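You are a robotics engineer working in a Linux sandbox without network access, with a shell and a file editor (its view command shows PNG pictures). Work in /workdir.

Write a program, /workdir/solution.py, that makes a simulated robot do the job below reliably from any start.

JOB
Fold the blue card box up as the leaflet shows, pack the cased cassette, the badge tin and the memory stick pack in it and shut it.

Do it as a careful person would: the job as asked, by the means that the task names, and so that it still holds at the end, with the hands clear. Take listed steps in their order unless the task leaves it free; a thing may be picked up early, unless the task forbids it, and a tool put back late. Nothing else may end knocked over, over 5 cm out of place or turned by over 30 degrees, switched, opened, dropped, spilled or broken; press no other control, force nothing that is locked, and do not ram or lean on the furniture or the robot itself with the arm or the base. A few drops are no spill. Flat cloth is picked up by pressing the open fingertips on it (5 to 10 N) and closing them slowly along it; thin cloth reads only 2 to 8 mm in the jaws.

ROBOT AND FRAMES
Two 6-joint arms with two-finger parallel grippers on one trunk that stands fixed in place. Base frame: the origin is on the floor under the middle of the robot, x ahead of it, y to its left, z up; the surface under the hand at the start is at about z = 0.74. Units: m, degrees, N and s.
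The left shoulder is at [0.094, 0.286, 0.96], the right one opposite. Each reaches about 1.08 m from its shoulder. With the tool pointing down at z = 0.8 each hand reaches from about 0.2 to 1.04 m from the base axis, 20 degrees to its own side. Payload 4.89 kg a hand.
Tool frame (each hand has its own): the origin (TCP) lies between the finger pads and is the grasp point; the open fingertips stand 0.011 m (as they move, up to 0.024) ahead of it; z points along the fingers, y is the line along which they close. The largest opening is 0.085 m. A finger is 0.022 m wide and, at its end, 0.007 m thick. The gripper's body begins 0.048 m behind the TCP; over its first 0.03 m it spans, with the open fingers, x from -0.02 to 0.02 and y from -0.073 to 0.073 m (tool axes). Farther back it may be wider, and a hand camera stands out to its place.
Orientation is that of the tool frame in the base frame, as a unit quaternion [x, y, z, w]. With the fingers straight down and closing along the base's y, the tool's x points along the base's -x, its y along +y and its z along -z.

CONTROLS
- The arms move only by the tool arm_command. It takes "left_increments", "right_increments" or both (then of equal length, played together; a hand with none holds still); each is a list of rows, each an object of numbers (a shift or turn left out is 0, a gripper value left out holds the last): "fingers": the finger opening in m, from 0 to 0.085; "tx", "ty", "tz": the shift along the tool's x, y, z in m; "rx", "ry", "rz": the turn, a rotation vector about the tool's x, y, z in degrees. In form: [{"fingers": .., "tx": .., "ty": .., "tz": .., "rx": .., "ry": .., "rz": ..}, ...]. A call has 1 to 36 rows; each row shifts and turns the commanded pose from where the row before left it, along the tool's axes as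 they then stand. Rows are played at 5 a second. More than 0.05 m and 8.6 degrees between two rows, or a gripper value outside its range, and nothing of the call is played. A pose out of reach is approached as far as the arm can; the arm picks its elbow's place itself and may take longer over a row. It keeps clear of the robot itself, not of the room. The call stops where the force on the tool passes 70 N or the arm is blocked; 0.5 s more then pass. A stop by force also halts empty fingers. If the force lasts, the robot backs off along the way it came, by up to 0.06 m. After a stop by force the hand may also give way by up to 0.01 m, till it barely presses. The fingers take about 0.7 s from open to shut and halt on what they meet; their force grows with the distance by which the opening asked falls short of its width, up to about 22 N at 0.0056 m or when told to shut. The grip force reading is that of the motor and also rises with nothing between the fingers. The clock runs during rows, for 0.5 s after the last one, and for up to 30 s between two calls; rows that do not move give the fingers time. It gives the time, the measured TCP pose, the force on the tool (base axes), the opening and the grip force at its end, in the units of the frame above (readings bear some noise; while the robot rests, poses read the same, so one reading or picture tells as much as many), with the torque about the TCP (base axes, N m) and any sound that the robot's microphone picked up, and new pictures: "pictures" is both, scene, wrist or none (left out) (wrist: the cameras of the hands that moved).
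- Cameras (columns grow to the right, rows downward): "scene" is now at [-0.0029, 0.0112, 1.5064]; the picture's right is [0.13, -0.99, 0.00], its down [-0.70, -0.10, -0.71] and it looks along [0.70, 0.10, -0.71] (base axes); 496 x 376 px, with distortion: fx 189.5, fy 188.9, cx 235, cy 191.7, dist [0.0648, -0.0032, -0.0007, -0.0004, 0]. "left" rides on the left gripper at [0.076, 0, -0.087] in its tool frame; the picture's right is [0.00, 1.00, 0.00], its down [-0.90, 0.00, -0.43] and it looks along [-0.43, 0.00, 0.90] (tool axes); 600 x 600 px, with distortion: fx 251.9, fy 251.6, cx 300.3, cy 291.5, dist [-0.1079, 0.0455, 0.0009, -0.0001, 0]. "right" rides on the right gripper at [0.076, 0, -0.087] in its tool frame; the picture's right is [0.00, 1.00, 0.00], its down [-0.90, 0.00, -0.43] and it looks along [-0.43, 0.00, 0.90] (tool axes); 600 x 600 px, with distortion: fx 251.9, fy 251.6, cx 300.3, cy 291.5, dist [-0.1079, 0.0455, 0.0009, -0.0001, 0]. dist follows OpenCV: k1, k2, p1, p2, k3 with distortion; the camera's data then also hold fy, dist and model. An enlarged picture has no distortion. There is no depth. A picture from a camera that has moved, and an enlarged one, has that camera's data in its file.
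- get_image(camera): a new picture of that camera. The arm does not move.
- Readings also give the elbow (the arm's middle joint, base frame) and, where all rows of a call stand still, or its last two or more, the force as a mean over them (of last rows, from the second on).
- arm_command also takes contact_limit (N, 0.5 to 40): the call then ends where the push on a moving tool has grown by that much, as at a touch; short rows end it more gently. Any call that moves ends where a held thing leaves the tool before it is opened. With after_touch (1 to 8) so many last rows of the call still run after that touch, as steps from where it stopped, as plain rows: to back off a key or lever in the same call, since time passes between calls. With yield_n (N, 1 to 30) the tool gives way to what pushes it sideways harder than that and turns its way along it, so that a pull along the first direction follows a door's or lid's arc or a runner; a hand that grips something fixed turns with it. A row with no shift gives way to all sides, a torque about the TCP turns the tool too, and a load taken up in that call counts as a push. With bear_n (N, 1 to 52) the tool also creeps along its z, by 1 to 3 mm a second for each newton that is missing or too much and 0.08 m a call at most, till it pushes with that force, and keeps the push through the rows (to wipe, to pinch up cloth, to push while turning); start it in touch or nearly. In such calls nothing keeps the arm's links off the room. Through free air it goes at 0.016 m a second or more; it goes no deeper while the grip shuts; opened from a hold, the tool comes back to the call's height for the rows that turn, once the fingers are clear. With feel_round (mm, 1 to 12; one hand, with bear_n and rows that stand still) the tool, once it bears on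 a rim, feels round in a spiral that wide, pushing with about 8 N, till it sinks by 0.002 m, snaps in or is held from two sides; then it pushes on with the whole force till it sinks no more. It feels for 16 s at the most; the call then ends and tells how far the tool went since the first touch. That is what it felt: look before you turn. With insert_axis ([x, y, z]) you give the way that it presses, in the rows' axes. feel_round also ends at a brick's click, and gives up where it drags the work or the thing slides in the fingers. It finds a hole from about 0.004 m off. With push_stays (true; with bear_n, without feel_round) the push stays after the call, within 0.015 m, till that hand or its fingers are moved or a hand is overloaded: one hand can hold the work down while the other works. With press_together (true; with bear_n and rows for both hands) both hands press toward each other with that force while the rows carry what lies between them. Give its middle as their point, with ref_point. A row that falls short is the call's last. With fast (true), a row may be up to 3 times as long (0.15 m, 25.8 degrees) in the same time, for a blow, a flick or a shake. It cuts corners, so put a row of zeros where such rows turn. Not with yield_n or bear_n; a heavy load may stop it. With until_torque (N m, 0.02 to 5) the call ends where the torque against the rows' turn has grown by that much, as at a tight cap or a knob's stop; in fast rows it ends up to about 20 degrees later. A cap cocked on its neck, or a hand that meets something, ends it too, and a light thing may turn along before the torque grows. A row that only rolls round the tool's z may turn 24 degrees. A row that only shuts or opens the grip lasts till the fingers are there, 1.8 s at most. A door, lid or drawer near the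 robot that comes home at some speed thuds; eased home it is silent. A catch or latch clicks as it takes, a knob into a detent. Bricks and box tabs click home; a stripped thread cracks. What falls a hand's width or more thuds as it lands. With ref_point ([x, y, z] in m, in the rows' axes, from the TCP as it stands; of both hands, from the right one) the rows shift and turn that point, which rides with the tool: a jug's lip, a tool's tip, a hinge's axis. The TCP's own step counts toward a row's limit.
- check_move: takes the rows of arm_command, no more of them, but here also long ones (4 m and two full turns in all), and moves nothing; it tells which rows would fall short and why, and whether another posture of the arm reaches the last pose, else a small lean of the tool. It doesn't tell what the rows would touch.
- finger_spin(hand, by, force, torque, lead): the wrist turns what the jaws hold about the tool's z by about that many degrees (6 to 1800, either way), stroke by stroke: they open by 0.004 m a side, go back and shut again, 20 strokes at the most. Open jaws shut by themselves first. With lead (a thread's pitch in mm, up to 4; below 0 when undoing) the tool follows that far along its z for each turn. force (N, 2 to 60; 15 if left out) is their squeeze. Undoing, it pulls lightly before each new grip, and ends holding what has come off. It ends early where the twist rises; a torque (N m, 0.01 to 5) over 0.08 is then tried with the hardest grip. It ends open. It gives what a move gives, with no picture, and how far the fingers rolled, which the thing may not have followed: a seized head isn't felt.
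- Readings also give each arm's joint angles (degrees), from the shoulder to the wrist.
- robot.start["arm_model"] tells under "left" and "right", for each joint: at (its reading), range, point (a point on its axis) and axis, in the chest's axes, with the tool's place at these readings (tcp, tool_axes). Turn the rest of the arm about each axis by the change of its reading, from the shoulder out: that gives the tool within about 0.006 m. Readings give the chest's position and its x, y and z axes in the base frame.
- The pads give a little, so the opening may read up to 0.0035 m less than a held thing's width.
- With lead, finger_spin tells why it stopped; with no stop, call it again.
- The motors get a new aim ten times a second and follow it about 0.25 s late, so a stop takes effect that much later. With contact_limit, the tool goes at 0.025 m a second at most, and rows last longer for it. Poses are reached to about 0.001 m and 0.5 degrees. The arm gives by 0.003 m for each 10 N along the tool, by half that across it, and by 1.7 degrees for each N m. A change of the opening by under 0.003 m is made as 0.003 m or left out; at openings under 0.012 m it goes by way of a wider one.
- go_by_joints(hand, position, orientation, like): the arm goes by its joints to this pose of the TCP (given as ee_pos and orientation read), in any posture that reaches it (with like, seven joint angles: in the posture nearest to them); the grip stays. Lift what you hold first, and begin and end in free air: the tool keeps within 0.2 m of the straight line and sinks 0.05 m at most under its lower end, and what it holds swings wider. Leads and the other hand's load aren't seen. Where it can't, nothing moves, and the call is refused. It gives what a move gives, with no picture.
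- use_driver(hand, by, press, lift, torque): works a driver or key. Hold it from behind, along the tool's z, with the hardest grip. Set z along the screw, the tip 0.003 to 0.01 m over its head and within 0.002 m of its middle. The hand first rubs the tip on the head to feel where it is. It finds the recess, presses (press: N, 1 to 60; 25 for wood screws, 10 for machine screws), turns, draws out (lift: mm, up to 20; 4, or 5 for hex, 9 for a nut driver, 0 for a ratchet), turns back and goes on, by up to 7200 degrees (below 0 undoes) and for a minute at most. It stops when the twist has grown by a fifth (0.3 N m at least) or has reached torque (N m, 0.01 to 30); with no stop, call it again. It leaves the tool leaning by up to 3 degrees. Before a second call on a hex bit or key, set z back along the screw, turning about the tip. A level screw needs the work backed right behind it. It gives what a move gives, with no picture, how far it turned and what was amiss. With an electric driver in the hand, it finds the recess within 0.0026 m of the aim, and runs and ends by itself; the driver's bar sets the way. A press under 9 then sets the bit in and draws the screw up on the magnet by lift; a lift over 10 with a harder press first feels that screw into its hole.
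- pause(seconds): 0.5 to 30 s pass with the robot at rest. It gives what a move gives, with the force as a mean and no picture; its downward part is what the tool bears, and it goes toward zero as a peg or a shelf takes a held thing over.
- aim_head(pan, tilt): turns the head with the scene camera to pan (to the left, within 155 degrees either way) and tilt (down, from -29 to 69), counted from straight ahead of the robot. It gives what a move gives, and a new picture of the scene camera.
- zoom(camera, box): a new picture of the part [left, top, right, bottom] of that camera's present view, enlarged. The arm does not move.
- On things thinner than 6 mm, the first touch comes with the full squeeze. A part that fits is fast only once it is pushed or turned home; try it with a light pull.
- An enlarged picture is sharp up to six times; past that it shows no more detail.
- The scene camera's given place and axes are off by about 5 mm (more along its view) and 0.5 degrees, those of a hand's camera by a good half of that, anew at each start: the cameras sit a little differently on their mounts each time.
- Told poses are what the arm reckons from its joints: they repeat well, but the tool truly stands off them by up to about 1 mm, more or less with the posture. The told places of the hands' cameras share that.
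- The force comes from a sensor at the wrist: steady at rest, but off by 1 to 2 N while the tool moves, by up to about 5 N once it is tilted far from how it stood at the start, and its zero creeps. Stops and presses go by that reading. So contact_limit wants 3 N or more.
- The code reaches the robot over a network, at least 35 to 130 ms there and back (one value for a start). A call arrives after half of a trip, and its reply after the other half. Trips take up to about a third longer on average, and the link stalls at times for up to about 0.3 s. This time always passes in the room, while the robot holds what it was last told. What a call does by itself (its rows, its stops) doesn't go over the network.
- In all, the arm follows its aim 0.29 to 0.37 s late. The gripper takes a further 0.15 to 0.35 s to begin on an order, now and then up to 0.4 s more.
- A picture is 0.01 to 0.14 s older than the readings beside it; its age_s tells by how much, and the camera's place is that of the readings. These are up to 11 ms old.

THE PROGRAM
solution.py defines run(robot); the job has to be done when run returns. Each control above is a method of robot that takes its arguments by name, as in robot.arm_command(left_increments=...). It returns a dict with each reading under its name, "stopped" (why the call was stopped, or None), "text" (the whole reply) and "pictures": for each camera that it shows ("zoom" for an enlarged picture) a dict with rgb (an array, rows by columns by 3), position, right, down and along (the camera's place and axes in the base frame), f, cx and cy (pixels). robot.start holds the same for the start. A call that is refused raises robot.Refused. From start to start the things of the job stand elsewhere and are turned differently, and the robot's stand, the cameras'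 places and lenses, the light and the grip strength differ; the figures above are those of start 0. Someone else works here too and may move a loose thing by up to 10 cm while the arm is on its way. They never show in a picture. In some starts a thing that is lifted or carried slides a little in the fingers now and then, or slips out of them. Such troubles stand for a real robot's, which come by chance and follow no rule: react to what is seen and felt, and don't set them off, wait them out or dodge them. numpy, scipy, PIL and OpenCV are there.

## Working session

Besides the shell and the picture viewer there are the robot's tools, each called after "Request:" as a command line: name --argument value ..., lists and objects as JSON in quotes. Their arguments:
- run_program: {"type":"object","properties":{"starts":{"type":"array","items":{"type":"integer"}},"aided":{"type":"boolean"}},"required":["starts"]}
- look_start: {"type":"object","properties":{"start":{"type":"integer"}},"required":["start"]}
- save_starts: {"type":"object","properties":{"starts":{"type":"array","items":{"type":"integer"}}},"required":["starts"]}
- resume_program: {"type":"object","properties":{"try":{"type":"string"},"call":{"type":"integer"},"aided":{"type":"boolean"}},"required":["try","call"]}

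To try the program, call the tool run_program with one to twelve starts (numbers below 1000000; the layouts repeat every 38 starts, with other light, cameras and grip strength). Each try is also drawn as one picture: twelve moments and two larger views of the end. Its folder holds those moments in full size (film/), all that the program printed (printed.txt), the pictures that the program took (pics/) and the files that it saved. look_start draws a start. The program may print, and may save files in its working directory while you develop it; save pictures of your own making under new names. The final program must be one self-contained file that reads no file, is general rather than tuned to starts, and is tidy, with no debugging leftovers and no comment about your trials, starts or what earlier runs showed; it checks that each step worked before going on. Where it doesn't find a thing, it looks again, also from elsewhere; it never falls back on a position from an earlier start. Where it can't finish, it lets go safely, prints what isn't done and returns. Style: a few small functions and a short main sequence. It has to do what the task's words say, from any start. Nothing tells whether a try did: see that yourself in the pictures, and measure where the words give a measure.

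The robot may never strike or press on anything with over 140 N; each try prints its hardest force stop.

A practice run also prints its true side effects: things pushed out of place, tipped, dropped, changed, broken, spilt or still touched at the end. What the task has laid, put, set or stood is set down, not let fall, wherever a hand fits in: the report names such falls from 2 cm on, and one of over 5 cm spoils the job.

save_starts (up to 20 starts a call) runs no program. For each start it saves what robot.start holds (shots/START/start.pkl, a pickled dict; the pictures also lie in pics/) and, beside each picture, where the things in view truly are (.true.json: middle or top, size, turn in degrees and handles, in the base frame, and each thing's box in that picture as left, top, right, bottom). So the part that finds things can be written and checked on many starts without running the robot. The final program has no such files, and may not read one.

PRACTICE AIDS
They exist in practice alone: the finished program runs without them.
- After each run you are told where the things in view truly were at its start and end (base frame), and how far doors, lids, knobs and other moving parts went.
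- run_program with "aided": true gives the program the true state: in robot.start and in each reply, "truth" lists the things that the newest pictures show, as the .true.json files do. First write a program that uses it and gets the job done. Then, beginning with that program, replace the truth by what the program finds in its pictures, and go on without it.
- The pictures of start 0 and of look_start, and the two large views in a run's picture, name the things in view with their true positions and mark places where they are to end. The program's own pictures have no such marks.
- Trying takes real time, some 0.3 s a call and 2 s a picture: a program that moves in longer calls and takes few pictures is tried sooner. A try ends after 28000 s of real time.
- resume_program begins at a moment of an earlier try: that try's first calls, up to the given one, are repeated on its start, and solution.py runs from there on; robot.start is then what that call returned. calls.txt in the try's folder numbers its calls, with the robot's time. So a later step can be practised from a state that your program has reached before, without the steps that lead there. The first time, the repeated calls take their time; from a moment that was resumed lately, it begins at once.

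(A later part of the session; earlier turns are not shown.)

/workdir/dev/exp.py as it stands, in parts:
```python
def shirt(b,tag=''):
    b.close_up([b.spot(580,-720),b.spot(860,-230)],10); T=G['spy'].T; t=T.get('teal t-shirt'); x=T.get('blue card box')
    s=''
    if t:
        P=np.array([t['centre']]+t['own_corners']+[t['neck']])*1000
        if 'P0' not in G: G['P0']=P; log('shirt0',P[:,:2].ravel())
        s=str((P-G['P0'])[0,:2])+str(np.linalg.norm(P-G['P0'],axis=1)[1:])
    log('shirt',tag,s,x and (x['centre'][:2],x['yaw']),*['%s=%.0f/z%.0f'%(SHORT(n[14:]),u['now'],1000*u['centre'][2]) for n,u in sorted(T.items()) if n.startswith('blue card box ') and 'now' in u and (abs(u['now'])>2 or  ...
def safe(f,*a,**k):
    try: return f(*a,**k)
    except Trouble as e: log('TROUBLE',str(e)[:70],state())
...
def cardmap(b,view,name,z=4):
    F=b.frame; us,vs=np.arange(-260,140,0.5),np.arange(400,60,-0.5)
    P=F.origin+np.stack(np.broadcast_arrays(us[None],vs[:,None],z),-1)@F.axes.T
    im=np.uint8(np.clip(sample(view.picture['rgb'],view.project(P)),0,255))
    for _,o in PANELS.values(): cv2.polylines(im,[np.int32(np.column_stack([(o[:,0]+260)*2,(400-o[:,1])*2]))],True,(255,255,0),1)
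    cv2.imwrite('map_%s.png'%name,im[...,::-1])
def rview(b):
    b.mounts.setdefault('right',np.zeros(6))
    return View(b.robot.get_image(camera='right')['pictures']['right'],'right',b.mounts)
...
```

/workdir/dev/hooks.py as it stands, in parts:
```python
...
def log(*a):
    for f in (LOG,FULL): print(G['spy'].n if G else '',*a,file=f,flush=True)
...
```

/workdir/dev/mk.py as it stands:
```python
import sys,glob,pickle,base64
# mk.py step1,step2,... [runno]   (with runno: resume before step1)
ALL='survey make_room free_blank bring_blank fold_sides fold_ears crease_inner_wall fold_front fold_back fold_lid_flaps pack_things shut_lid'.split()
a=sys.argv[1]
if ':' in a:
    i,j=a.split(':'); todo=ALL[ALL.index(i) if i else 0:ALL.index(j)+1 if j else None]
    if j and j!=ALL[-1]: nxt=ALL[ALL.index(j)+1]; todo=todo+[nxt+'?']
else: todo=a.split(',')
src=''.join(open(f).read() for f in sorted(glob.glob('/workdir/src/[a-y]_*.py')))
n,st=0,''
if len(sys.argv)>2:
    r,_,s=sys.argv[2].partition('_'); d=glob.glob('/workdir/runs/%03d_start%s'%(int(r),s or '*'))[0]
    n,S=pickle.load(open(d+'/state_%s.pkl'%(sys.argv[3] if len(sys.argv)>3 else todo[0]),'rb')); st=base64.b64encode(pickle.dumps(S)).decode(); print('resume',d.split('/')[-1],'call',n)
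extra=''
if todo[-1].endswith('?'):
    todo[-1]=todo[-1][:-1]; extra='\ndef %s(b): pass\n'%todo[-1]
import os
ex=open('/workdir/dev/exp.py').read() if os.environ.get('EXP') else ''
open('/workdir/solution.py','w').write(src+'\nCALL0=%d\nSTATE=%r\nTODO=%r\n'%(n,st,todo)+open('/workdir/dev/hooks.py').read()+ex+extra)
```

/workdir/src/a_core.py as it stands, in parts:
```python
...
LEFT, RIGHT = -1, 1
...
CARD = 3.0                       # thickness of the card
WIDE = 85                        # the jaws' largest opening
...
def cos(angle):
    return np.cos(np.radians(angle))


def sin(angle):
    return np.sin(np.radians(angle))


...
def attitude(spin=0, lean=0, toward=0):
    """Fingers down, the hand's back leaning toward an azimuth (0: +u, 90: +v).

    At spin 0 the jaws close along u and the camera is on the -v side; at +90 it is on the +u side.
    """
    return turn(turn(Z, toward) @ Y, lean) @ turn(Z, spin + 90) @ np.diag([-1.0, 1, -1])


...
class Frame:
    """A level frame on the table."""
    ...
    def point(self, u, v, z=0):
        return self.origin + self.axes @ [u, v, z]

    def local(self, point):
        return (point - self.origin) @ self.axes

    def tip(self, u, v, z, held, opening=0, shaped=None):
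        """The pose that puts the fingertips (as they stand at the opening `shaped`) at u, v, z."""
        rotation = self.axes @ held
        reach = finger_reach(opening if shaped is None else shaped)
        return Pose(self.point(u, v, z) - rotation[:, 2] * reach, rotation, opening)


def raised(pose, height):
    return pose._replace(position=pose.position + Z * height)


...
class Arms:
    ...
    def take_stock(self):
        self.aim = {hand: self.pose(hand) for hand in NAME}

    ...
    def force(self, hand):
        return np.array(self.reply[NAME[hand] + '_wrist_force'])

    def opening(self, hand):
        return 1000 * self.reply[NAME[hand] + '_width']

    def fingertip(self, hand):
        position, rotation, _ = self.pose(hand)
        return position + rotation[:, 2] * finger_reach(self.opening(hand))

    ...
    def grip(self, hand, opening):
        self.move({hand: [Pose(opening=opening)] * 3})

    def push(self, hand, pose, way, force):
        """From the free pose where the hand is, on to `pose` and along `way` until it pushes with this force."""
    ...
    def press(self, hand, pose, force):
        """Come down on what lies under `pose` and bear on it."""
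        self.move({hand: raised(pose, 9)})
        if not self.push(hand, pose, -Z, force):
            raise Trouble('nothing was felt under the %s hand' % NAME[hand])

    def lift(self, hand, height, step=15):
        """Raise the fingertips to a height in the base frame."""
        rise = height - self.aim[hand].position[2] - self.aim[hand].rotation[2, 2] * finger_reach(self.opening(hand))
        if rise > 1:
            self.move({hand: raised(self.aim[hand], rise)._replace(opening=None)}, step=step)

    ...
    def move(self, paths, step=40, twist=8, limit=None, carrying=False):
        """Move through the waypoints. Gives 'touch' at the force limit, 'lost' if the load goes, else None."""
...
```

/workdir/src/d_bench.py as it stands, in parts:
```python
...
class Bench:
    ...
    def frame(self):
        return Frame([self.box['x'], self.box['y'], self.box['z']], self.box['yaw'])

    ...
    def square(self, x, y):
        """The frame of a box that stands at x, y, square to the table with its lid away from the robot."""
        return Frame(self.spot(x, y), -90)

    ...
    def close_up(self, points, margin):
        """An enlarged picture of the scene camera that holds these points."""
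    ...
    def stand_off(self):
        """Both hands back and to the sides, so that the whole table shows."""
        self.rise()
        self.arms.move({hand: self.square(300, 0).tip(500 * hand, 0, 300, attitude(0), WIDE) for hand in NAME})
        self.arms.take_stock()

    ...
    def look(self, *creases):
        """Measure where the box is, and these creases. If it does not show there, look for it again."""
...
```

View /workdir/pics/m.png

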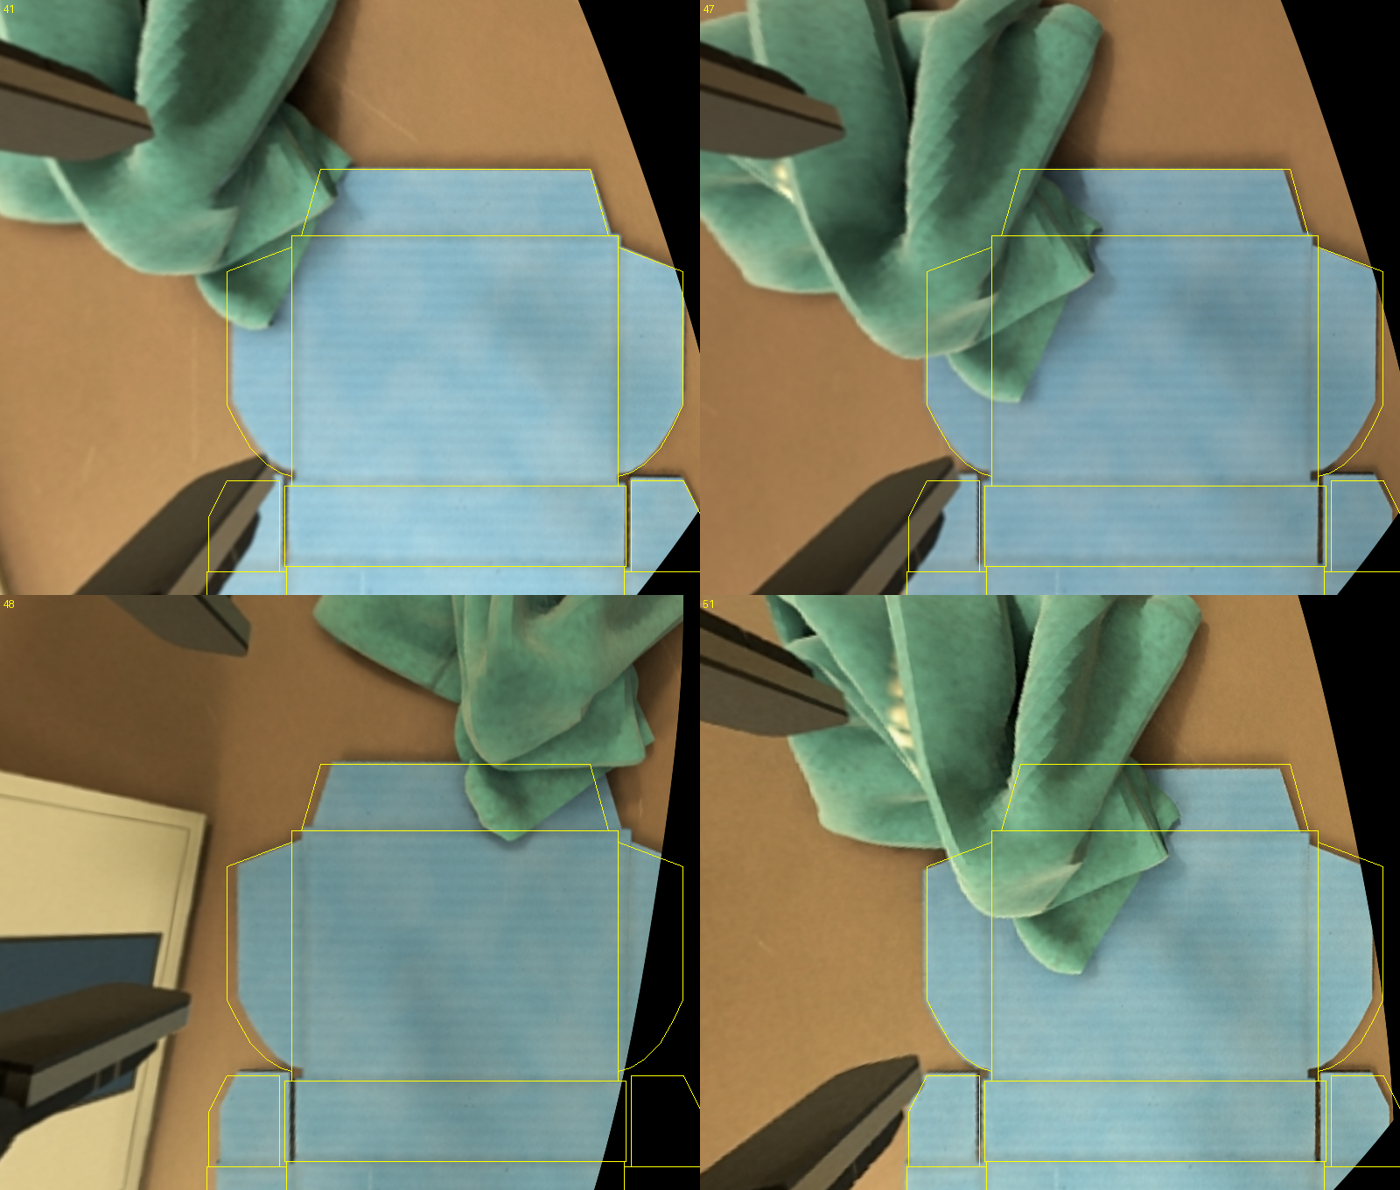

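```bash
cd /workdir; cat >> dev/exp_base.py <<'E'
def cmap(b,name):
    F=b.frame
    cardmap(b,b.close_up([F.point(-200,100),F.point(100,350),F.point(-200,350),F.point(100,100)],0),name)
def hmap(b,name):
    p=b.frame.point(-40,280); b.arms.lift(RIGHT,870)
    b.arms.move({RIGHT:b.square(p[0],p[1]).tip(0,0,130,attitude(0),WIDE)})
    cardmap(b,rview(b),name)
def fs(b,z):
    F=b.frame; f=lambda v:','.join('%.0f'%x for x in v)
    return 'R[%s] F[%s] w%.1f LF[%s]'%(f(F.local(b.arms.fingertip(RIGHT))),f((b.arms.force(RIGHT)-z)@F.axes),b.arms.opening(RIGHT),f(b.arms.force(LEFT)@F.axes))
def pull_test(b,hold_uv,pinch_uv,angle,path,opening=75,hold_force=35,zpinch=CARD+0.5,fmax=48,lean=8):
    arms=b.arms; F=b.frame
    line=Frame(F.point(*pinch_uv),F.yaw+angle)
    hold=b.square(*F.point(*hold_uv)[:2]).tip(0,0,CARD+5,attitude(-90,35,200),0)
    arms.move({LEFT:raised(hold,60)})
    arms.press(LEFT,hold,hold_force)
    held=attitude(90,lean,0)
    at=lambda u,v,z,o=None:line.tip(u,v,z,held,o,0)
    arms.move({RIGHT:[at(0,0,140,opening),at(0,0,60)]}); z=arms.force(RIGHT)
    arms.move({RIGHT:at(0,0,zpinch)},step=5); log('down',fs(b,z))
    arms.grip(RIGHT,0); log('pinched',fs(b,z))
    for p in path:
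        safe(arms.move,{RIGHT:at(*p)},step=3); log(fs(b,z))
        if np.linalg.norm(arms.force(RIGHT)-z)>fmax or arms.opening(RIGHT)<0.7: break
    return at,z,hold
def maps(names):
    ims=[cv2.resize(cv2.imread('map_%s.png'%n),(560,476),interpolation=cv2.INTER_AREA) for n in names]
    cv2.imwrite('maps.png',np.hstack(ims))
E
cat > dev/x.sh <<'E'
#!/bin/bash
# x.sh start < exp body
cd /workdir; cp dev/exp_base.py dev/exp.py; cat >> dev/exp.py; EXP=1 python3 dev/mk.py exp ${2:-75}_$1 ${3:-after}
E
chmod +x dev/x.sh
dev/x.sh 48 <<'E'
def exp(b):
    arms=b.arms
    at,z,hold=pull_test(b,(25,205),(38,283),90,[(u,0,8) for u in range(8,90,8)])
    cmap(b,'a'); arms.grip(RIGHT,50); b.look(); hmap(b,'b'); maps('ab'); b.stand_off(); shirt(b)
E
```

```text
resume 075_start48 call 98
```

Request:
resume_program --try "075_start48" --call 98 --aided true

```text
start 48: the program ran to its end; ended at 257 s after 29 calls; force stops 0; side effects: none; picture: runs/076_start48/film.png
truly, at the start (base frame, m): blue card box middle [0.644, -0.154, 0.742], turned -171.0 degrees; cased cassette middle [0.753, 0.02, 0.775], turned -26.0 degrees; blue card box inside top [0.644, -0.156, 0.743], turned -171.0 degrees; badge tin middle [0.546, 0.116, 0.749], turned -11.0 degrees; memory stick pack middle [0.674, 0.127, 0.748], turned -12.0 degrees; cover nut middle [0.654, 0.34, 0.855], turned -90.0 degrees; blue card box right lid wing middle [0.566, -0.365, 0.743], turned to -0.0 degrees (shut 90.0, open 0.0); blue card box lid middle [0.673, -0.345, 0.743], turned to 0.8 degrees (shut 90.0, open 0.0); tape echo mix knob middle [0.6, 0.256, 0.778], turned to 135.0 degrees (shut 0.0, open 270.0); head cover middle [0.654, 0.34, 0.827], turned -90.0 degrees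; blue card box back wall middle [0.659, -0.252, 0.742], turned to 0.3 degrees (shut 90.0, open 0.0); blue card box right back ear middle [0.541, -0.27, 0.742], turned to 0.0 degrees (shut 90.0, open 0.0); tape echo repeat knob middle [0.6, 0.298, 0.778], turned to 135.0 degrees (shut 0.0, open 270.0); blue card box lid flap middle [0.687, -0.434, 0.745], turned to -0.0 degrees (shut 90.0, open 0.0); tape echo time knob middle [0.6, 0.34, 0.778], turned to 135.0 degrees (shut 0.0, open 270.0); blue card box left lid wing middle [0.781, -0.331, 0.743], turned to -0.0 degrees (shut 90.0, open 0.0)
truly, at the end (base frame, m): blue card box middle [0.644, -0.178, 0.742], turned -167.0 degrees; cased cassette middle [0.489, 0.437, 0.775], turned 0.0 degrees; blue card box inside top [0.645, -0.18, 0.743], turned -167.0 degrees; badge tin middle [0.49, 0.345, 0.749], turned -11.0 degrees; memory stick pack middle [0.49, 0.255, 0.748], turned 0.0 degrees; cracked pinch roller middle [0.59, 0.53, 0.747], turned -90.0 degrees; blue card box right lid wing middle [0.583, -0.394, 0.744], turned to 0.3 degrees (shut 90.0, open 0.0); cover nut middle [0.654, 0.34, 0.855], turned -90.0 degrees; tape echo time knob middle [0.6, 0.34, 0.778], turned to 135.0 degrees (shut 0.0, open 270.0); head cover middle [0.654, 0.34, 0.827], turned -90.0 degrees; blue card box right back ear middle [0.551, -0.302, 0.742], turned to 0.1 degrees (shut 90.0, open 0.0)
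truly, parts that move: blue card box right lid wing turns from 90 (shut) to 0 (open) degrees: -0 at the start, -0 to 0.3 on the way, 0.3 at the end; blue card box lid turns from 90 (shut) to 0 (open) degrees: 0.8 at the start, 0.1 to 1.3 on the way, 1.3 at the end; tape echo mix knob turns from 0 (shut) to 270 (open) degrees: 135 at the start, 135 to 135 on the way, 135 at the end; blue card box back wall turns from 90 (shut) to 0 (open) degrees: 0.3 at the start, -0.1 to 0.3 on the way, 0.3 at the end; blue card box right back ear turns from 90 (shut) to 0 (open) degrees: 0 at the start, 0 to 0.1 on the way, 0.1 at the end; tape echo repeat knob turns from 0 (shut) to 270 (open) degrees: 135 at the start, 135 to 135 on the way, 135 at the end; blue card box lid flap turns from 90 (shut) to 0 (open) degrees: -0 at the start, -0.5 to 4.9 on the way, -0.5 at the end; tape echo time knob turns from 0 (shut) to 270 (open) degrees: 135 at the start, 135 to 135 on the way, 135 at the end
```

```bash
cd /workdir; d=$(ls -d runs/* | tail -1); cat $d/log.txt; cp $d/maps.png pics/m.png
```

```text
98 == exp t=0
105 down R[38,285,12] F[-1,-1,0] w75.2 LF[2,6,29]
106 pinched R[36,284,8] F[-1,-2,11] w6.4 LF[7,-6,37]
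107 R[37,291,9] F[-0,-1,0] w6.4 LF[3,3,30]
108 R[38,298,8] F[-1,-5,2] w6.4 LF[5,-1,36]
109 R[38,305,8] F[-0,-7,0] w6.4 LF[3,2,33]
110 R[38,313,8] F[-1,-6,-0] w6.1 LF[2,4,34]
111 R[38,321,8] F[-0,-6,0] w6.4 LF[3,4,33]
112 R[38,330,8] F[-0,-4,0] w3.5 LF[2,3,34]
113 R[38,336,8] F[-0,-9,-0] w3.5 LF[3,4,34]
114 R[38,342,7] F[-0,-14,-1] w3.5 LF[2,5,33]
115 R[38,347,7] F[-0,-20,-1] w3.5 LF[2,11,33]
116 R[38,353,7] F[-1,-24,-0] w3.5 LF[2,15,33]
117 R[38,361,7] F[0,-25,1] w3.5 LF[3,17,32]
123 look 0.72 645.5,-179.4,-166.5 T(644,-178,-167,0)
127 shirt   ([0.644, -0.178], -167.0) rlw=0/z744
127 done t=257
```

View /workdir/pics/m.png

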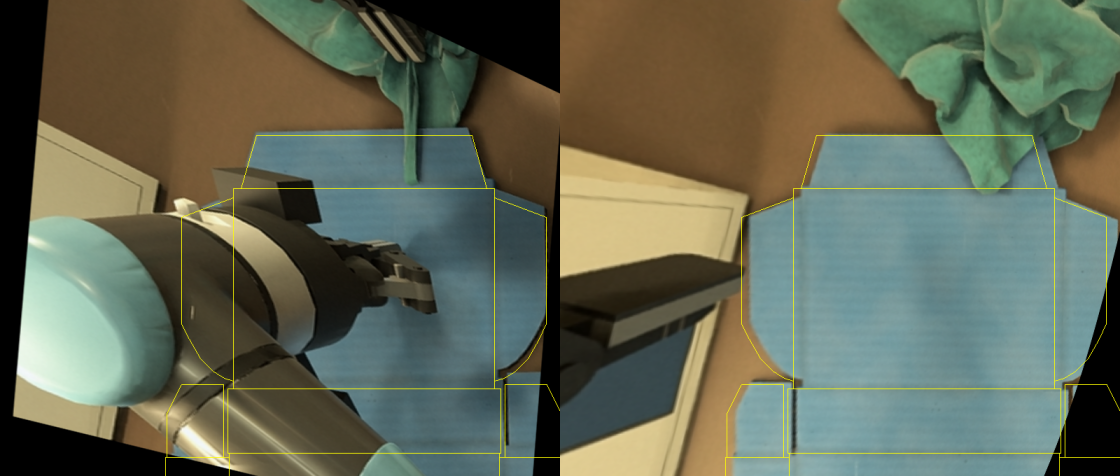

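```bash
cd /workdir; cat >> dev/exp_base.py <<'E'
def sweep(b,at,z,anchor,r,dirs,target=20,rmax=160):
    arms=b.arms
    for az,el in dirs:
        way=np.array([cos(el)*cos(az),cos(el)*sin(az),sin(el)])
        for k in range(4):
            safe(arms.move,{RIGHT:at(*(np.array(anchor)+r*way))},step=3)
            T=np.linalg.norm(arms.force(RIGHT)-z)
            if T>0.8*target or arms.opening(RIGHT)<0.7 or r>=rmax: break
            r+=min(10,(target-T)/1.5)
        log('az%d el%d r%.0f T%.0f'%(az,el,r,T),fs(b,z))
        if T>1.2*target: r-=(T-target)/2
        if arms.opening(RIGHT)<0.7 or r>=rmax: break
    return r
E
dev/x.sh 48 <<'E'
def exp(b):
    arms=b.arms
    at,z,hold=pull_test(b,(25,195),(38,283),90,[(u,0,8) for u in (20,40,55,62)])
    sweep(b,at,z,(-20,0,3),78,[(0,e) for e in range(10,111,10)],20)
    cmap(b,'a'); arms.grip(RIGHT,50); b.look(); hmap(b,'b'); maps('ab'); b.stand_off(); shirt(b)
E
cat > dev/l.sh <<'E'
cd /workdir; d=$(ls -d runs/* | tail -1); cat $d/log.txt | cut -c1-200; cp $d/maps.png pics/m.png
E
chmod +x dev/l.sh
```

```text
resume 075_start48 call 98
```

Request:
resume_program --try "075_start48" --call 98

```text
start 48: the program ran to its end; ended at 266 s after 35 calls; force stops 0; side effects: none; picture: runs/077_start48/film.png
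truly, at the start (base frame, m): blue card box middle [0.644, -0.154, 0.742], turned -171.0 degrees; cased cassette middle [0.753, 0.02, 0.775], turned -26.0 degrees; blue card box inside top [0.644, -0.156, 0.743], turned -171.0 degrees; badge tin middle [0.546, 0.116, 0.749], turned -11.0 degrees; memory stick pack middle [0.674, 0.127, 0.748], turned -12.0 degrees; cover nut middle [0.654, 0.34, 0.855], turned -90.0 degrees; blue card box right lid wing middle [0.566, -0.365, 0.743], turned to -0.0 degrees (shut 90.0, open 0.0); blue card box lid middle [0.673, -0.345, 0.743], turned to 0.8 degrees (shut 90.0, open 0.0); tape echo mix knob middle [0.6, 0.256, 0.778], turned to 135.0 degrees (shut 0.0, open 270.0); head cover middle [0.654, 0.34, 0.827], turned -90.0 degrees; blue card box back wall middle [0.659, -0.252, 0.742], turned to 0.3 degrees (shut 90.0, open 0.0); blue card box right back ear middle [0.541, -0.27, 0.742], turned to 0.0 degrees (shut 90.0, open 0.0); tape echo repeat knob middle [0.6, 0.298, 0.778], turned to 135.0 degrees (shut 0.0, open 270.0); blue card box lid flap middle [0.687, -0.434, 0.745], turned to -0.0 degrees (shut 90.0, open 0.0); tape echo time knob middle [0.6, 0.34, 0.778], turned to 135.0 degrees (shut 0.0, open 270.0); blue card box left lid wing middle [0.781, -0.331, 0.743], turned to -0.0 degrees (shut 90.0, open 0.0)
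truly, at the end (base frame, m): blue card box middle [0.643, -0.153, 0.742], turned -171.0 degrees; cased cassette middle [0.489, 0.437, 0.775], turned 0.0 degrees; blue card box inside top [0.643, -0.154, 0.743], turned -171.0 degrees; badge tin middle [0.49, 0.345, 0.749], turned -11.0 degrees; memory stick pack middle [0.49, 0.255, 0.748], turned 0.0 degrees; cracked pinch roller middle [0.59, 0.53, 0.747], turned -90.0 degrees; blue card box right lid wing middle [0.566, -0.363, 0.744], turned to 0.4 degrees (shut 90.0, open 0.0); cover nut middle [0.654, 0.34, 0.855], turned -90.0 degrees; tape echo time knob middle [0.6, 0.34, 0.778], turned to 135.0 degrees (shut 0.0, open 270.0); head cover middle [0.654, 0.34, 0.827], turned -90.0 degrees
truly, parts that move: blue card box right lid wing turns from 90 (shut) to 0 (open) degrees: -0 at the start, -0 to 0.4 on the way, 0.4 at the end; blue card box lid turns from 90 (shut) to 0 (open) degrees: 0.8 at the start, 0.1 to 0.9 on the way, 0.9 at the end; tape echo mix knob turns from 0 (shut) to 270 (open) degrees: 135 at the start, 135 to 135 on the way, 135 at the end; blue card box back wall turns from 90 (shut) to 0 (open) degrees: 0.3 at the start, -0.1 to 0.3 on the way, 0.3 at the end; blue card box right back ear turns from 90 (shut) to 0 (open) degrees: 0 at the start, 0 to 0 on the way, 0 at the end; tape echo repeat knob turns from 0 (shut) to 270 (open) degrees: 135 at the start, 135 to 135 on the way, 135 at the end; blue card box lid flap turns from 90 (shut) to 0 (open) degrees: -0 at the start, -0 to 5.4 on the way, 2 at the end; tape echo time knob turns from 0 (shut) to 270 (open) degrees: 135 at the start, 135 to 135 on the way, 135 at the end
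```

```bash
/workdir/dev/l.sh
```

```text
98 == exp t=0
106 down R[37,285,12] F[-0,1,1] w75.2 LF[3,5,34]
107 pinched R[35,284,8] F[-2,2,7] w6.4 LF[3,6,29]
108 R[37,301,8] F[-3,-3,4] w6.4 LF[4,3,37]
109 R[37,321,7] F[-1,-7,2] w6.4 LF[8,-5,42]
110 R[37,333,7] F[-1,-14,0] w6.4 LF[3,6,34]
111 R[37,338,6] F[-2,-15,1] w6.4 LF[4,7,34]
115 az0 el10 r99 T10 R[38,350,16] F[-2,-10,-1] w6.1 LF[4,8,34]
119 az0 el20 r139 T1 R[38,384,47] F[-1,-0,-1] w4.8 LF[6,-2,40]
123 az0 el30 r169 T1 R[38,410,87] F[-0,-0,-1] w4.8 LF[3,6,31]
129 look 0.73 643.7,-153.8,-170.7
133 shirt   None
133 done t=266
```

View /workdir/pics/m.png

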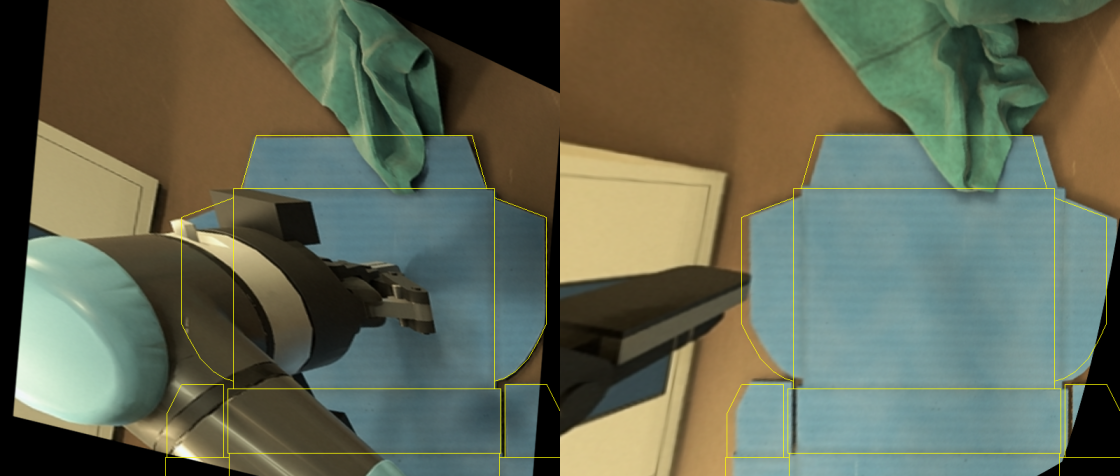

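```bash
cd /workdir; dev/x.sh 48 <<'E'
def exp(b):
    arms=b.arms; arms.take_stock(); b.look()
    at,z,hold=pull_test(b,(25,195),(38,287),90,[(u,0,6) for u in (4,8)],zpinch=CARD-1)
    sweep(b,at,z,(-23,0,3),32,[(0,e) for e in range(10,131,10)],22,100)
    cmap(b,'a'); arms.grip(RIGHT,50); b.look(); hmap(b,'b'); maps('ab'); b.stand_off(); shirt(b)
E
```

```text
resume 075_start48 call 98
```

Request:
resume_program --try "077_start48" --call 133

```text
start 48: the program ran to its end; ended at 332 s after 36 calls; force stops 0; side effects: none; picture: runs/078_start48/film.png
truly, at the start (base frame, m): blue card box middle [0.644, -0.154, 0.742], turned -171.0 degrees; cased cassette middle [0.753, 0.02, 0.775], turned -26.0 degrees; blue card box inside top [0.644, -0.156, 0.743], turned -171.0 degrees; badge tin middle [0.546, 0.116, 0.749], turned -11.0 degrees; memory stick pack middle [0.674, 0.127, 0.748], turned -12.0 degrees; cover nut middle [0.654, 0.34, 0.855], turned -90.0 degrees; blue card box right lid wing middle [0.566, -0.365, 0.743], turned to -0.0 degrees (shut 90.0, open 0.0); blue card box lid middle [0.673, -0.345, 0.743], turned to 0.8 degrees (shut 90.0, open 0.0); tape echo mix knob middle [0.6, 0.256, 0.778], turned to 135.0 degrees (shut 0.0, open 270.0); head cover middle [0.654, 0.34, 0.827], turned -90.0 degrees; blue card box back wall middle [0.659, -0.252, 0.742], turned to 0.3 degrees (shut 90.0, open 0.0); blue card box right back ear middle [0.541, -0.27, 0.742], turned to 0.0 degrees (shut 90.0, open 0.0); tape echo repeat knob middle [0.6, 0.298, 0.778], turned to 135.0 degrees (shut 0.0, open 270.0); blue card box lid flap middle [0.687, -0.434, 0.745], turned to -0.0 degrees (shut 90.0, open 0.0); tape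 echo time knob middle [0.6, 0.34, 0.778], turned to 135.0 degrees (shut 0.0, open 270.0); blue card box left lid wing middle [0.781, -0.331, 0.743], turned to -0.0 degrees (shut 90.0, open 0.0)
truly, at the end (base frame, m): blue card box middle [0.635, -0.238, 0.742], turned -165.0 degrees; cased cassette middle [0.489, 0.437, 0.775], turned 0.0 degrees; blue card box inside top [0.635, -0.239, 0.743], turned -165.0 degrees; badge tin middle [0.49, 0.345, 0.749], turned -11.0 degrees; memory stick pack middle [0.49, 0.255, 0.748], turned 0.0 degrees; blue card box right lid wing middle [0.579, -0.455, 0.745], turned to 1.3 degrees (shut 90.0, open 0.0); blue card box right back ear middle [0.545, -0.363, 0.742], turned to 0.5 degrees (shut 90.0, open 0.0); cracked pinch roller middle [0.59, 0.53, 0.747], turned -90.0 degrees; cover nut middle [0.654, 0.34, 0.855], turned -90.0 degrees; tape echo time knob middle [0.6, 0.34, 0.778], turned to 135.0 degrees (shut 0.0, open 270.0); head cover middle [0.654, 0.34, 0.827], turned -90.0 degrees; blue card box right side middle [0.519, -0.268, 0.742], turned to 0.1 degrees (shut 90.0, open 0.0)
truly, parts that move: blue card box right lid wing turns from 90 (shut) to 0 (open) degrees: -0 at the start, -0 to 1.3 on the way, 1.3 at the end; blue card box lid turns from 90 (shut) to 0 (open) degrees: 0.8 at the start, 0.1 to 1.3 on the way, 1.2 at the end; tape echo mix knob turns from 0 (shut) to 270 (open) degrees: 135 at the start, 135 to 135 on the way, 135 at the end; blue card box back wall turns from 90 (shut) to 0 (open) degrees: 0.3 at the start, -0.3 to 0.6 on the way, 0.6 at the end; blue card box right back ear turns from 90 (shut) to 0 (open) degrees: 0 at the start, 0 to 0.5 on the way, 0.5 at the end; tape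 echo repeat knob turns from 0 (shut) to 270 (open) degrees: 135 at the start, 135 to 135 on the way, 135 at the end; blue card box lid flap turns from 90 (shut) to 0 (open) degrees: -0 at the start, -0 to 7.8 on the way, 1.2 at the end; tape echo time knob turns from 0 (shut) to 270 (open) degrees: 135 at the start, 135 to 135 on the way, 135 at the end
```

```bash
/workdir/dev/l.sh
```

```text
98 == exp t=0
100 look 0.73 643.7,-153.6,-170.6
109 down R[37,288,13] F[-0,1,0] w75.2 LF[7,-7,45]
110 pinched R[36,287,8] F[-1,-2,13] w5.6 LF[8,-7,45]
111 R[36,290,9] F[-1,-2,5] w5.6 LF[8,-5,42]
112 R[36,294,8] F[-2,-1,5] w5.6 LF[2,6,35]
116 az0 el10 r72 T0 R[38,325,14] F[-0,0,0] w5.1 LF[4,2,40]
120 az0 el20 r102 T10 R[38,356,36] F[-0,-9,-4] w5.6 LF[4,3,40]
126 LOOK FAILED 0.05 643.7,-153.6,-170.6
130 look 0.67 635.9,-238.9,-164.8
134 shirt   None
134 done t=332
```

View /workdir/pics/m.png

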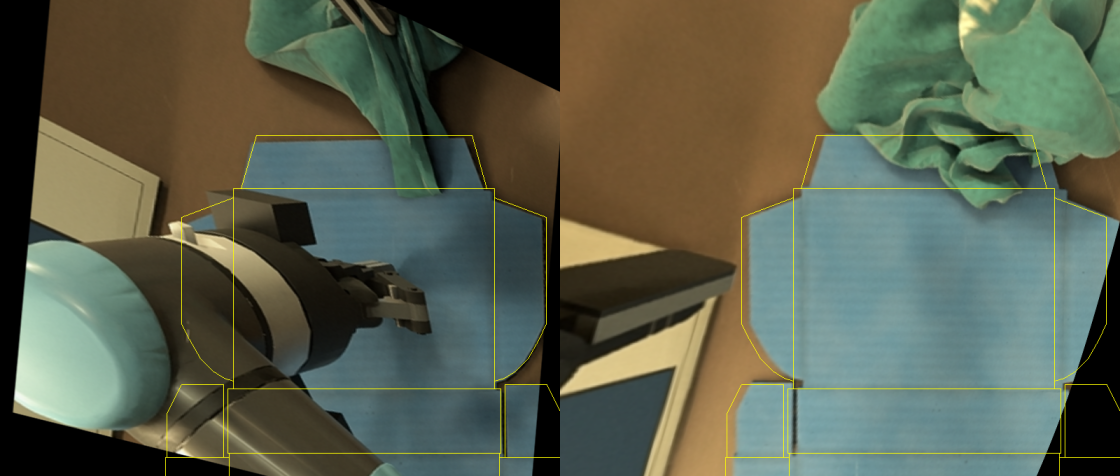

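```bash
cd /workdir; cat >> dev/exp_base.py <<'E'
def side(b,name,p):
    v=b.close_up([p+d for d in (X*110,-X*110,Y*130,-Y*130,Z*110)],0); cv2.imwrite('map_%s.png'%name,v.picture['rgb'][...,::-1])
def lift_test(b,hold_uv,pinch_uv,angle,hover,path,opening=60,zpinch=CARD,fmax=40,lean=12,shots=()):
    arms=b.arms; F=b.frame
    line=Frame(F.point(*pinch_uv),F.yaw+angle)
    hold=b.square(*F.point(*hold_uv)[:2]).tip(0,0,CARD+5,attitude(-90,35,200),0)
    arms.move({LEFT:[raised(hold,60),raised(hold,hover)]})
    held=attitude(90,lean,0)
    at=lambda u,v,z,o=None:line.tip(u,v,z,held,o,0)
    arms.move({RIGHT:[at(0,0,140,opening),at(0,0,60)]}); z=arms.force(RIGHT)
    arms.move({RIGHT:at(0,0,zpinch)},step=5); log('down',fs(b,z))
    arms.grip(RIGHT,0); log('pinched',fs(b,z))
    for k,p in enumerate(path):
        safe(arms.move,{RIGHT:at(*p)},step=3); log(fs(b,z))
        if k in shots: side(b,'s%d'%k,line.origin)
        if np.linalg.norm(arms.force(RIGHT)-z)>fmax or arms.opening(RIGHT)<0.7 or np.linalg.norm(arms.force(LEFT))>58: break
    side(b,'a',line.origin)
    return at,z,hold
E
dev/x.sh 48 <<'E'
def exp(b):
    arms=b.arms
    at,z,hold=lift_test(b,(30,215),(35,268),90,15,[(0,0,z) for z in range(20,150,8)])
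    arms.move({RIGHT:at(0,0,15)},step=8); arms.grip(RIGHT,70); arms.lift(RIGHT,900); arms.lift(LEFT,900); hmap(b,'b'); maps('ab')
E
```

```text
resume 075_start48 call 98
```

Request:
resume_program --try "075_start48" --call 98

```text
start 48: the program ran to its end; ended at 248 s after 24 calls; force stops 0; side effects: none; picture: runs/079_start48/film.png
truly, at the start (base frame, m): blue card box middle [0.644, -0.154, 0.742], turned -171.0 degrees; cased cassette middle [0.753, 0.02, 0.775], turned -26.0 degrees; blue card box inside top [0.644, -0.156, 0.743], turned -171.0 degrees; badge tin middle [0.546, 0.116, 0.749], turned -11.0 degrees; memory stick pack middle [0.674, 0.127, 0.748], turned -12.0 degrees; cover nut middle [0.654, 0.34, 0.855], turned -90.0 degrees; blue card box right lid wing middle [0.566, -0.365, 0.743], turned to -0.0 degrees (shut 90.0, open 0.0); blue card box lid middle [0.673, -0.345, 0.743], turned to 0.8 degrees (shut 90.0, open 0.0); tape echo mix knob middle [0.6, 0.256, 0.778], turned to 135.0 degrees (shut 0.0, open 270.0); head cover middle [0.654, 0.34, 0.827], turned -90.0 degrees; blue card box back wall middle [0.659, -0.252, 0.742], turned to 0.3 degrees (shut 90.0, open 0.0); blue card box right back ear middle [0.541, -0.27, 0.742], turned to 0.0 degrees (shut 90.0, open 0.0); tape echo repeat knob middle [0.6, 0.298, 0.778], turned to 135.0 degrees (shut 0.0, open 270.0); blue card box lid flap middle [0.687, -0.434, 0.745], turned to -0.0 degrees (shut 90.0, open 0.0); tape echo time knob middle [0.6, 0.34, 0.778], turned to 135.0 degrees (shut 0.0, open 270.0); blue card box left lid wing middle [0.781, -0.331, 0.743], turned to -0.0 degrees (shut 90.0, open 0.0)
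truly, at the end (base frame, m): blue card box middle [0.646, -0.156, 0.742], turned -173.0 degrees; cased cassette middle [0.489, 0.437, 0.775], turned 0.0 degrees; blue card box inside top [0.646, -0.158, 0.743], turned -173.0 degrees; badge tin middle [0.49, 0.345, 0.749], turned -11.0 degrees; memory stick pack middle [0.49, 0.255, 0.748], turned 0.0 degrees; blue card box lid flap middle [0.682, -0.436, 0.75], turned to -1.0 degrees (shut 90.0, open 0.0); blue card box lid middle [0.671, -0.348, 0.746], turned to 2.5 degrees (shut 90.0, open 0.0); blue card box left lid wing middle [0.78, -0.337, 0.746], turned to 0.0 degrees (shut 90.0, open 0.0); teal t-shirt middle [0.672, -0.553, 0.765], its own corners (two of the hem, then the upper outer ends) [[0.619, -0.58, 0.745], [0.646, -0.534, 0.742], [0.684, -0.591, 0.741], [0.655, -0.423, 0.755]], the middle of its top edge [0.713, -0.517, 0.742], 21% lying open; blue card box right lid wing middle [0.563, -0.365, 0.746], turned to -0.0 degrees (shut 90.0, open 0.0); blue card box back wall middle [0.659, -0.255, 0.742], turned to 0.0 degrees (shut 90.0, open 0.0); blue card box right back ear middle [0.541, -0.269, 0.742], turned to 0.3 degrees (shut 90.0, open 0.0); blue card box left back ear middle [0.777, -0.239, 0.742], turned to 0.3 degrees (shut 90.0, open 0.0); blue card box right side middle [0.528, -0.171, 0.742], turned to 0.2 degrees (shut 90.0, open 0.0); blue card box left side middle [0.764, -0.141, 0.742], turned to 0.3 degrees (shut 90.0, open 0.0); box leaflet middle [0.931, -0.192, 0.873], turned -91.0 degrees
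truly, parts that move: blue card box right lid wing turns from 90 (shut) to 0 (open) degrees: -0 at the start, -0 to -0 on the way, -0 at the end; blue card box lid turns from 90 (shut) to 0 (open) degrees: 0.8 at the start, -0.3 to 16.5 on the way, 2.5 at the end; tape echo mix knob turns from 0 (shut) to 270 (open) degrees: 135 at the start, 135 to 135 on the way, 135 at the end; blue card box back wall turns from 90 (shut) to 0 (open) degrees: 0.3 at the start, -0.1 to 2.7 on the way, 0 at the end; blue card box right back ear turns from 90 (shut) to 0 (open) degrees: 0 at the start, 0 to 0.3 on the way, 0.3 at the end; tape echo repeat knob turns from 0 (shut) to 270 (open) degrees: 135 at the start, 135 to 135 on the way, 135 at the end; blue card box lid flap turns from 90 (shut) to 0 (open) degrees: -0 at the start, -1.3 to 11.2 on the way, -1 at the end; tape echo time knob turns from 0 (shut) to 270 (open) degrees: 135 at the start, 135 to 135 on the way, 135 at the end
```

```bash
/workdir/dev/l.sh
```

```text
98 == exp t=0
101 down R[34,270,10] F[0,0,-0] w60.0 LF[4,1,2]
102 pinched R[34,269,6] F[1,0,6] w3.5 LF[4,1,2]
103 R[34,269,21] F[0,-0,-2] w3.5 LF[4,1,3]
104 R[35,268,28] F[-0,0,-3] w3.5 LF[4,1,5]
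105 R[35,268,35] F[-0,-0,-7] w3.5 LF[5,1,9]
106 R[35,267,42] F[-1,-2,-10] w3.5 LF[5,2,14]
107 R[34,267,50] F[-1,-2,-14] w3.5 LF[6,2,19]
108 R[35,267,58] F[-0,-2,-13] w3.5 LF[6,2,21]
109 R[34,267,68] F[-0,-0,-7] w2.4 LF[4,2,12]
110 R[34,267,75] F[-0,-0,-9] w2.4 LF[5,1,14]
111 R[35,267,83] F[0,-1,-9] w1.9 LF[4,1,15]
112 R[35,267,91] F[-0,-1,-11] w1.9 LF[5,1,15]
113 R[34,267,99] F[0,-1,-10] w1.9 LF[4,1,16]
114   STOP stopped in row 3 (right hand): the held thing left the tool; the commanded pose is now the
115 R[36,268,108] F[0,0,-1] w0.0 LF[4,1,2]
122 done t=248
```

View /workdir/pics/m.png

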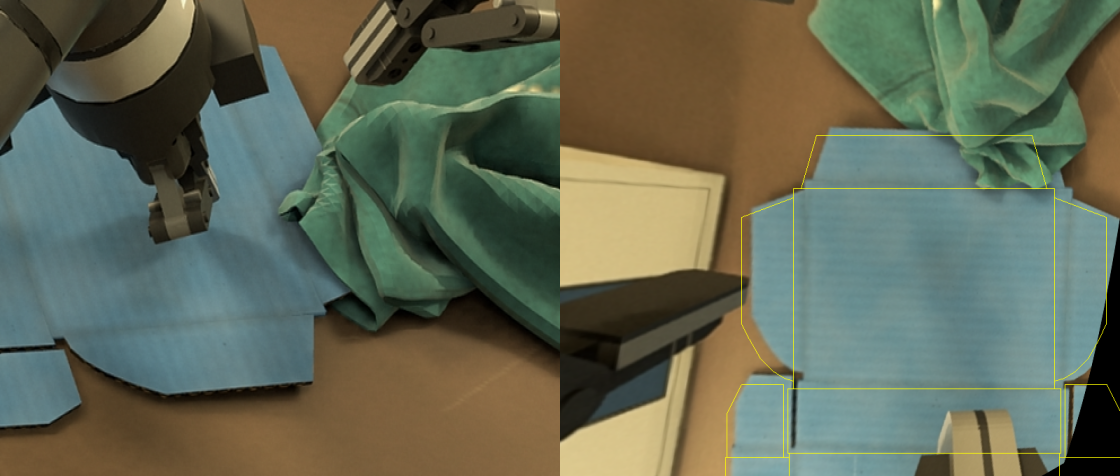

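```bash
cd /workdir; cat >> dev/exp_base.py <<'E'
def bite_test(b,hold_uv,pinch_uv,angle,path,opening=80,hold_force=52,fmax=52,spin=0,lean=8,shots=(),zp=3):
    arms=b.arms; F=b.frame
    line=Frame(F.point(*pinch_uv),F.yaw+angle)
    hold=b.square(*F.point(*hold_uv)[:2]).tip(0,0,CARD+5,attitude(-90,35,200),0)
    arms.move({LEFT:raised(hold,60)})
    arms.press(LEFT,hold,20)
    held=attitude(spin,lean,0)
    at=lambda u,v,z,o=None:line.tip(u,v,z,held,o,0)
    arms.move({RIGHT:[at(0,0,160,opening),at(0,0,80)]}); z=arms.force(RIGHT)
    arms.move({RIGHT:at(0,0,zp-6)},step=5,limit=18); log('down',fs(b,z))
    arms.move({RIGHT:[at(0,0,zp+k,o) for k,o in ((-6,70),(-5,60),(-3,50),(-2,40),(-1,30),(0,20),(0,10),(0,0),(0,0),(0,0))]}); log('pinched',fs(b,z))
    arms.move({RIGHT:at(0,0,10)},step=5)
    arms.push(LEFT,arms.aim[LEFT],-Z,hold_force-20); log('held',fs(b,z))
    for k,p in enumerate(path):
        safe(arms.move,{RIGHT:at(*p)},step=3); log(fs(b,z))
        if k in shots: side(b,'s%d'%k,line.origin)
        if np.linalg.norm(arms.force(RIGHT)-z)>fmax or arms.opening(RIGHT)<0.7 or np.linalg.norm(arms.force(LEFT))>64: break
    side(b,'a',line.origin)
    return at,z,hold
def finish(b,at,back=0):
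    arms=b.arms
    arms.move({RIGHT:at(back,0,15)},step=8); arms.grip(RIGHT,80); arms.lift(RIGHT,900); arms.lift(LEFT,900); b.look(); hmap(b,'b'); maps('ab')
E
dev/x.sh 48 <<'E'
def exp(b):
    at,z,hold=bite_test(b,(35,205),(48,352),90,[(u,0,9) for u in range(10,150,8)],spin=180)
    finish(b,at,60)
E
```

```text
resume 075_start48 call 98
```

Request:
resume_program --try "075_start48" --call 98

```text
start 48: the program ran to its end; ended at 276 s after 43 calls; force stops 0; side effects: none; picture: runs/080_start48/film.png
truly, at the start (base frame, m): blue card box middle [0.644, -0.154, 0.742], turned -171.0 degrees; cased cassette middle [0.753, 0.02, 0.775], turned -26.0 degrees; blue card box inside top [0.644, -0.156, 0.743], turned -171.0 degrees; badge tin middle [0.546, 0.116, 0.749], turned -11.0 degrees; memory stick pack middle [0.674, 0.127, 0.748], turned -12.0 degrees; cover nut middle [0.654, 0.34, 0.855], turned -90.0 degrees; blue card box right lid wing middle [0.566, -0.365, 0.743], turned to -0.0 degrees (shut 90.0, open 0.0); blue card box lid middle [0.673, -0.345, 0.743], turned to 0.8 degrees (shut 90.0, open 0.0); tape echo mix knob middle [0.6, 0.256, 0.778], turned to 135.0 degrees (shut 0.0, open 270.0); head cover middle [0.654, 0.34, 0.827], turned -90.0 degrees; blue card box back wall middle [0.659, -0.252, 0.742], turned to 0.3 degrees (shut 90.0, open 0.0); blue card box right back ear middle [0.541, -0.27, 0.742], turned to 0.0 degrees (shut 90.0, open 0.0); tape echo repeat knob middle [0.6, 0.298, 0.778], turned to 135.0 degrees (shut 0.0, open 270.0); blue card box lid flap middle [0.687, -0.434, 0.745], turned to -0.0 degrees (shut 90.0, open 0.0); tape echo time knob middle [0.6, 0.34, 0.778], turned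 to 135.0 degrees (shut 0.0, open 270.0); blue card box left lid wing middle [0.781, -0.331, 0.743], turned to -0.0 degrees (shut 90.0, open 0.0)
truly, at the end (base frame, m): blue card box middle [0.643, -0.152, 0.742], turned -171.0 degrees; cased cassette middle [0.489, 0.437, 0.775], turned 0.0 degrees; blue card box inside top [0.643, -0.154, 0.743], turned -171.0 degrees; badge tin middle [0.49, 0.345, 0.749], turned -11.0 degrees; memory stick pack middle [0.49, 0.255, 0.748], turned 0.0 degrees; teal t-shirt middle [0.688, -0.583, 0.761], its own corners (two of the hem, then the upper outer ends) [[0.619, -0.624, 0.753], [0.653, -0.575, 0.741], [0.71, -0.624, 0.741], [0.669, -0.412, 0.753]], the middle of its top edge [0.735, -0.533, 0.742], 27% lying open; blue card box back wall middle [0.658, -0.25, 0.742], turned to 0.2 degrees (shut 90.0, open 0.0); blue card box front wall middle [0.627, -0.054, 0.742], turned to 0.0 degrees (shut 90.0, open 0.0); blue card box right side middle [0.525, -0.171, 0.742], turned to 0.1 degrees (shut 90.0, open 0.0); blue card box left side middle [0.76, -0.133, 0.742], turned to 0.0 degrees (shut 90.0, open 0.0); blue card box wall top middle [0.623, -0.028, 0.742], turned to 0.0 degrees (shut 90.0, open 0.0); blue card box lid flap middle [0.687, -0.431, 0.746], turned to 1.3 degrees (shut 90.0, open 0.0); blue card box inner wall middle [0.619, -0.003, 0.742], turned to -0.0 degrees (shut 90.0, open 0.0); blue card box right back ear middle [0.541, -0.268, 0.742], turned to 0.1 degrees (shut 90.0, open 0.0); blue card box right front ear middle [0.509, -0.07, 0.742], turned to 0.1 degrees (shut 90.0, open 0.0); blue card box left back ear middle [0.775, -0.231, 0.742], turned to 0.1 degrees (shut 90.0, open 0.0)
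truly, parts that move: blue card box right lid wing turns from 90 (shut) to 0 (open) degrees: -0 at the start, -0 to 1.4 on the way, 1.4 at the end; blue card box lid turns from 90 (shut) to 0 (open) degrees: 0.8 at the start, 0.1 to 1.2 on the way, 1.2 at the end; tape echo mix knob turns from 0 (shut) to 270 (open) degrees: 135 at the start, 135 to 135 on the way, 135 at the end; blue card box back wall turns from 90 (shut) to 0 (open) degrees: 0.3 at the start, -0.1 to 0.3 on the way, 0.2 at the end; blue card box right back ear turns from 90 (shut) to 0 (open) degrees: 0 at the start, 0 to 0.1 on the way, 0.1 at the end; tape echo repeat knob turns from 0 (shut) to 270 (open) degrees: 135 at the start, 135 to 135 on the way, 135 at the end; blue card box lid flap turns from 90 (shut) to 0 (open) degrees: -0 at the start, -0 to 7 on the way, 1.3 at the end; tape echo time knob turns from 0 (shut) to 270 (open) degrees: 135 at the start, 135 to 135 on the way, 135 at the end
```

```bash
/workdir/dev/l.sh
```

```text
98 == exp t=0
106 down R[46,356,14] F[1,3,7] w82.4 LF[4,1,21]
107 pinched R[46,355,12] F[1,1,16] w8.8 LF[4,2,20]
114 held R[47,353,14] F[-1,1,5] w8.3 LF[11,-6,52]
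115 R[47,361,14] F[-1,-3,7] w8.3 LF[11,-6,52]
116 R[47,369,14] F[1,-3,8] w8.3 LF[10,-5,52]
117 R[47,378,14] F[0,-3,7] w8.3 LF[10,-6,52]
118 R[47,385,14] F[0,-4,7] w8.3 LF[10,-5,52]
119 R[47,392,14] F[-1,-5,6] w8.3 LF[10,-5,52]
120 R[47,400,14] F[-0,-5,6] w8.3 LF[10,-6,52]
121 R[47,408,14] F[-0,-5,7] w8.3 LF[10,-5,52]
122 R[47,416,14] F[0,-4,5] w8.0 LF[10,-5,52]
123 R[47,424,13] F[0,-4,4] w8.0 LF[10,-6,52]
124 R[47,433,13] F[0,-2,2] w8.0 LF[10,-5,52]
125 R[47,441,13] F[-0,-2,2] w8.0 LF[10,-6,52]
126 R[48,449,13] F[-1,-2,1] w8.0 LF[10,-6,52]
127 R[47,457,13] F[-0,-1,2] w8.0 LF[10,-5,52]
128 R[48,465,13] F[-0,-1,1] w8.0 LF[10,-5,52]
129 R[48,472,13] F[-0,-2,2] w8.0 LF[10,-5,52]
130 R[47,480,14] F[0,-1,2] w8.0 LF[10,-5,52]
131 R[48,489,14] F[-0,-1,1] w8.0 LF[10,-4,52]
132 R[48,497,13] F[0,-2,1] w8.0 LF[10,-5,52]
138   NOTE right hand out of reach, approached as far as the arm can: row 5 (row 5: joint 6 at its end (1 is at the shoulder); short by 0.001 m and 4.0 degrees)
139 look 0.73 643.6,-152.9,-170.6
140   NOTE right hand out of reach, approached as far as the arm can: row 1 (row 1: joint 6 at its end (1 is at the shoulder); short by 0.009 m and 8.0 degrees)
141 done t=276
```

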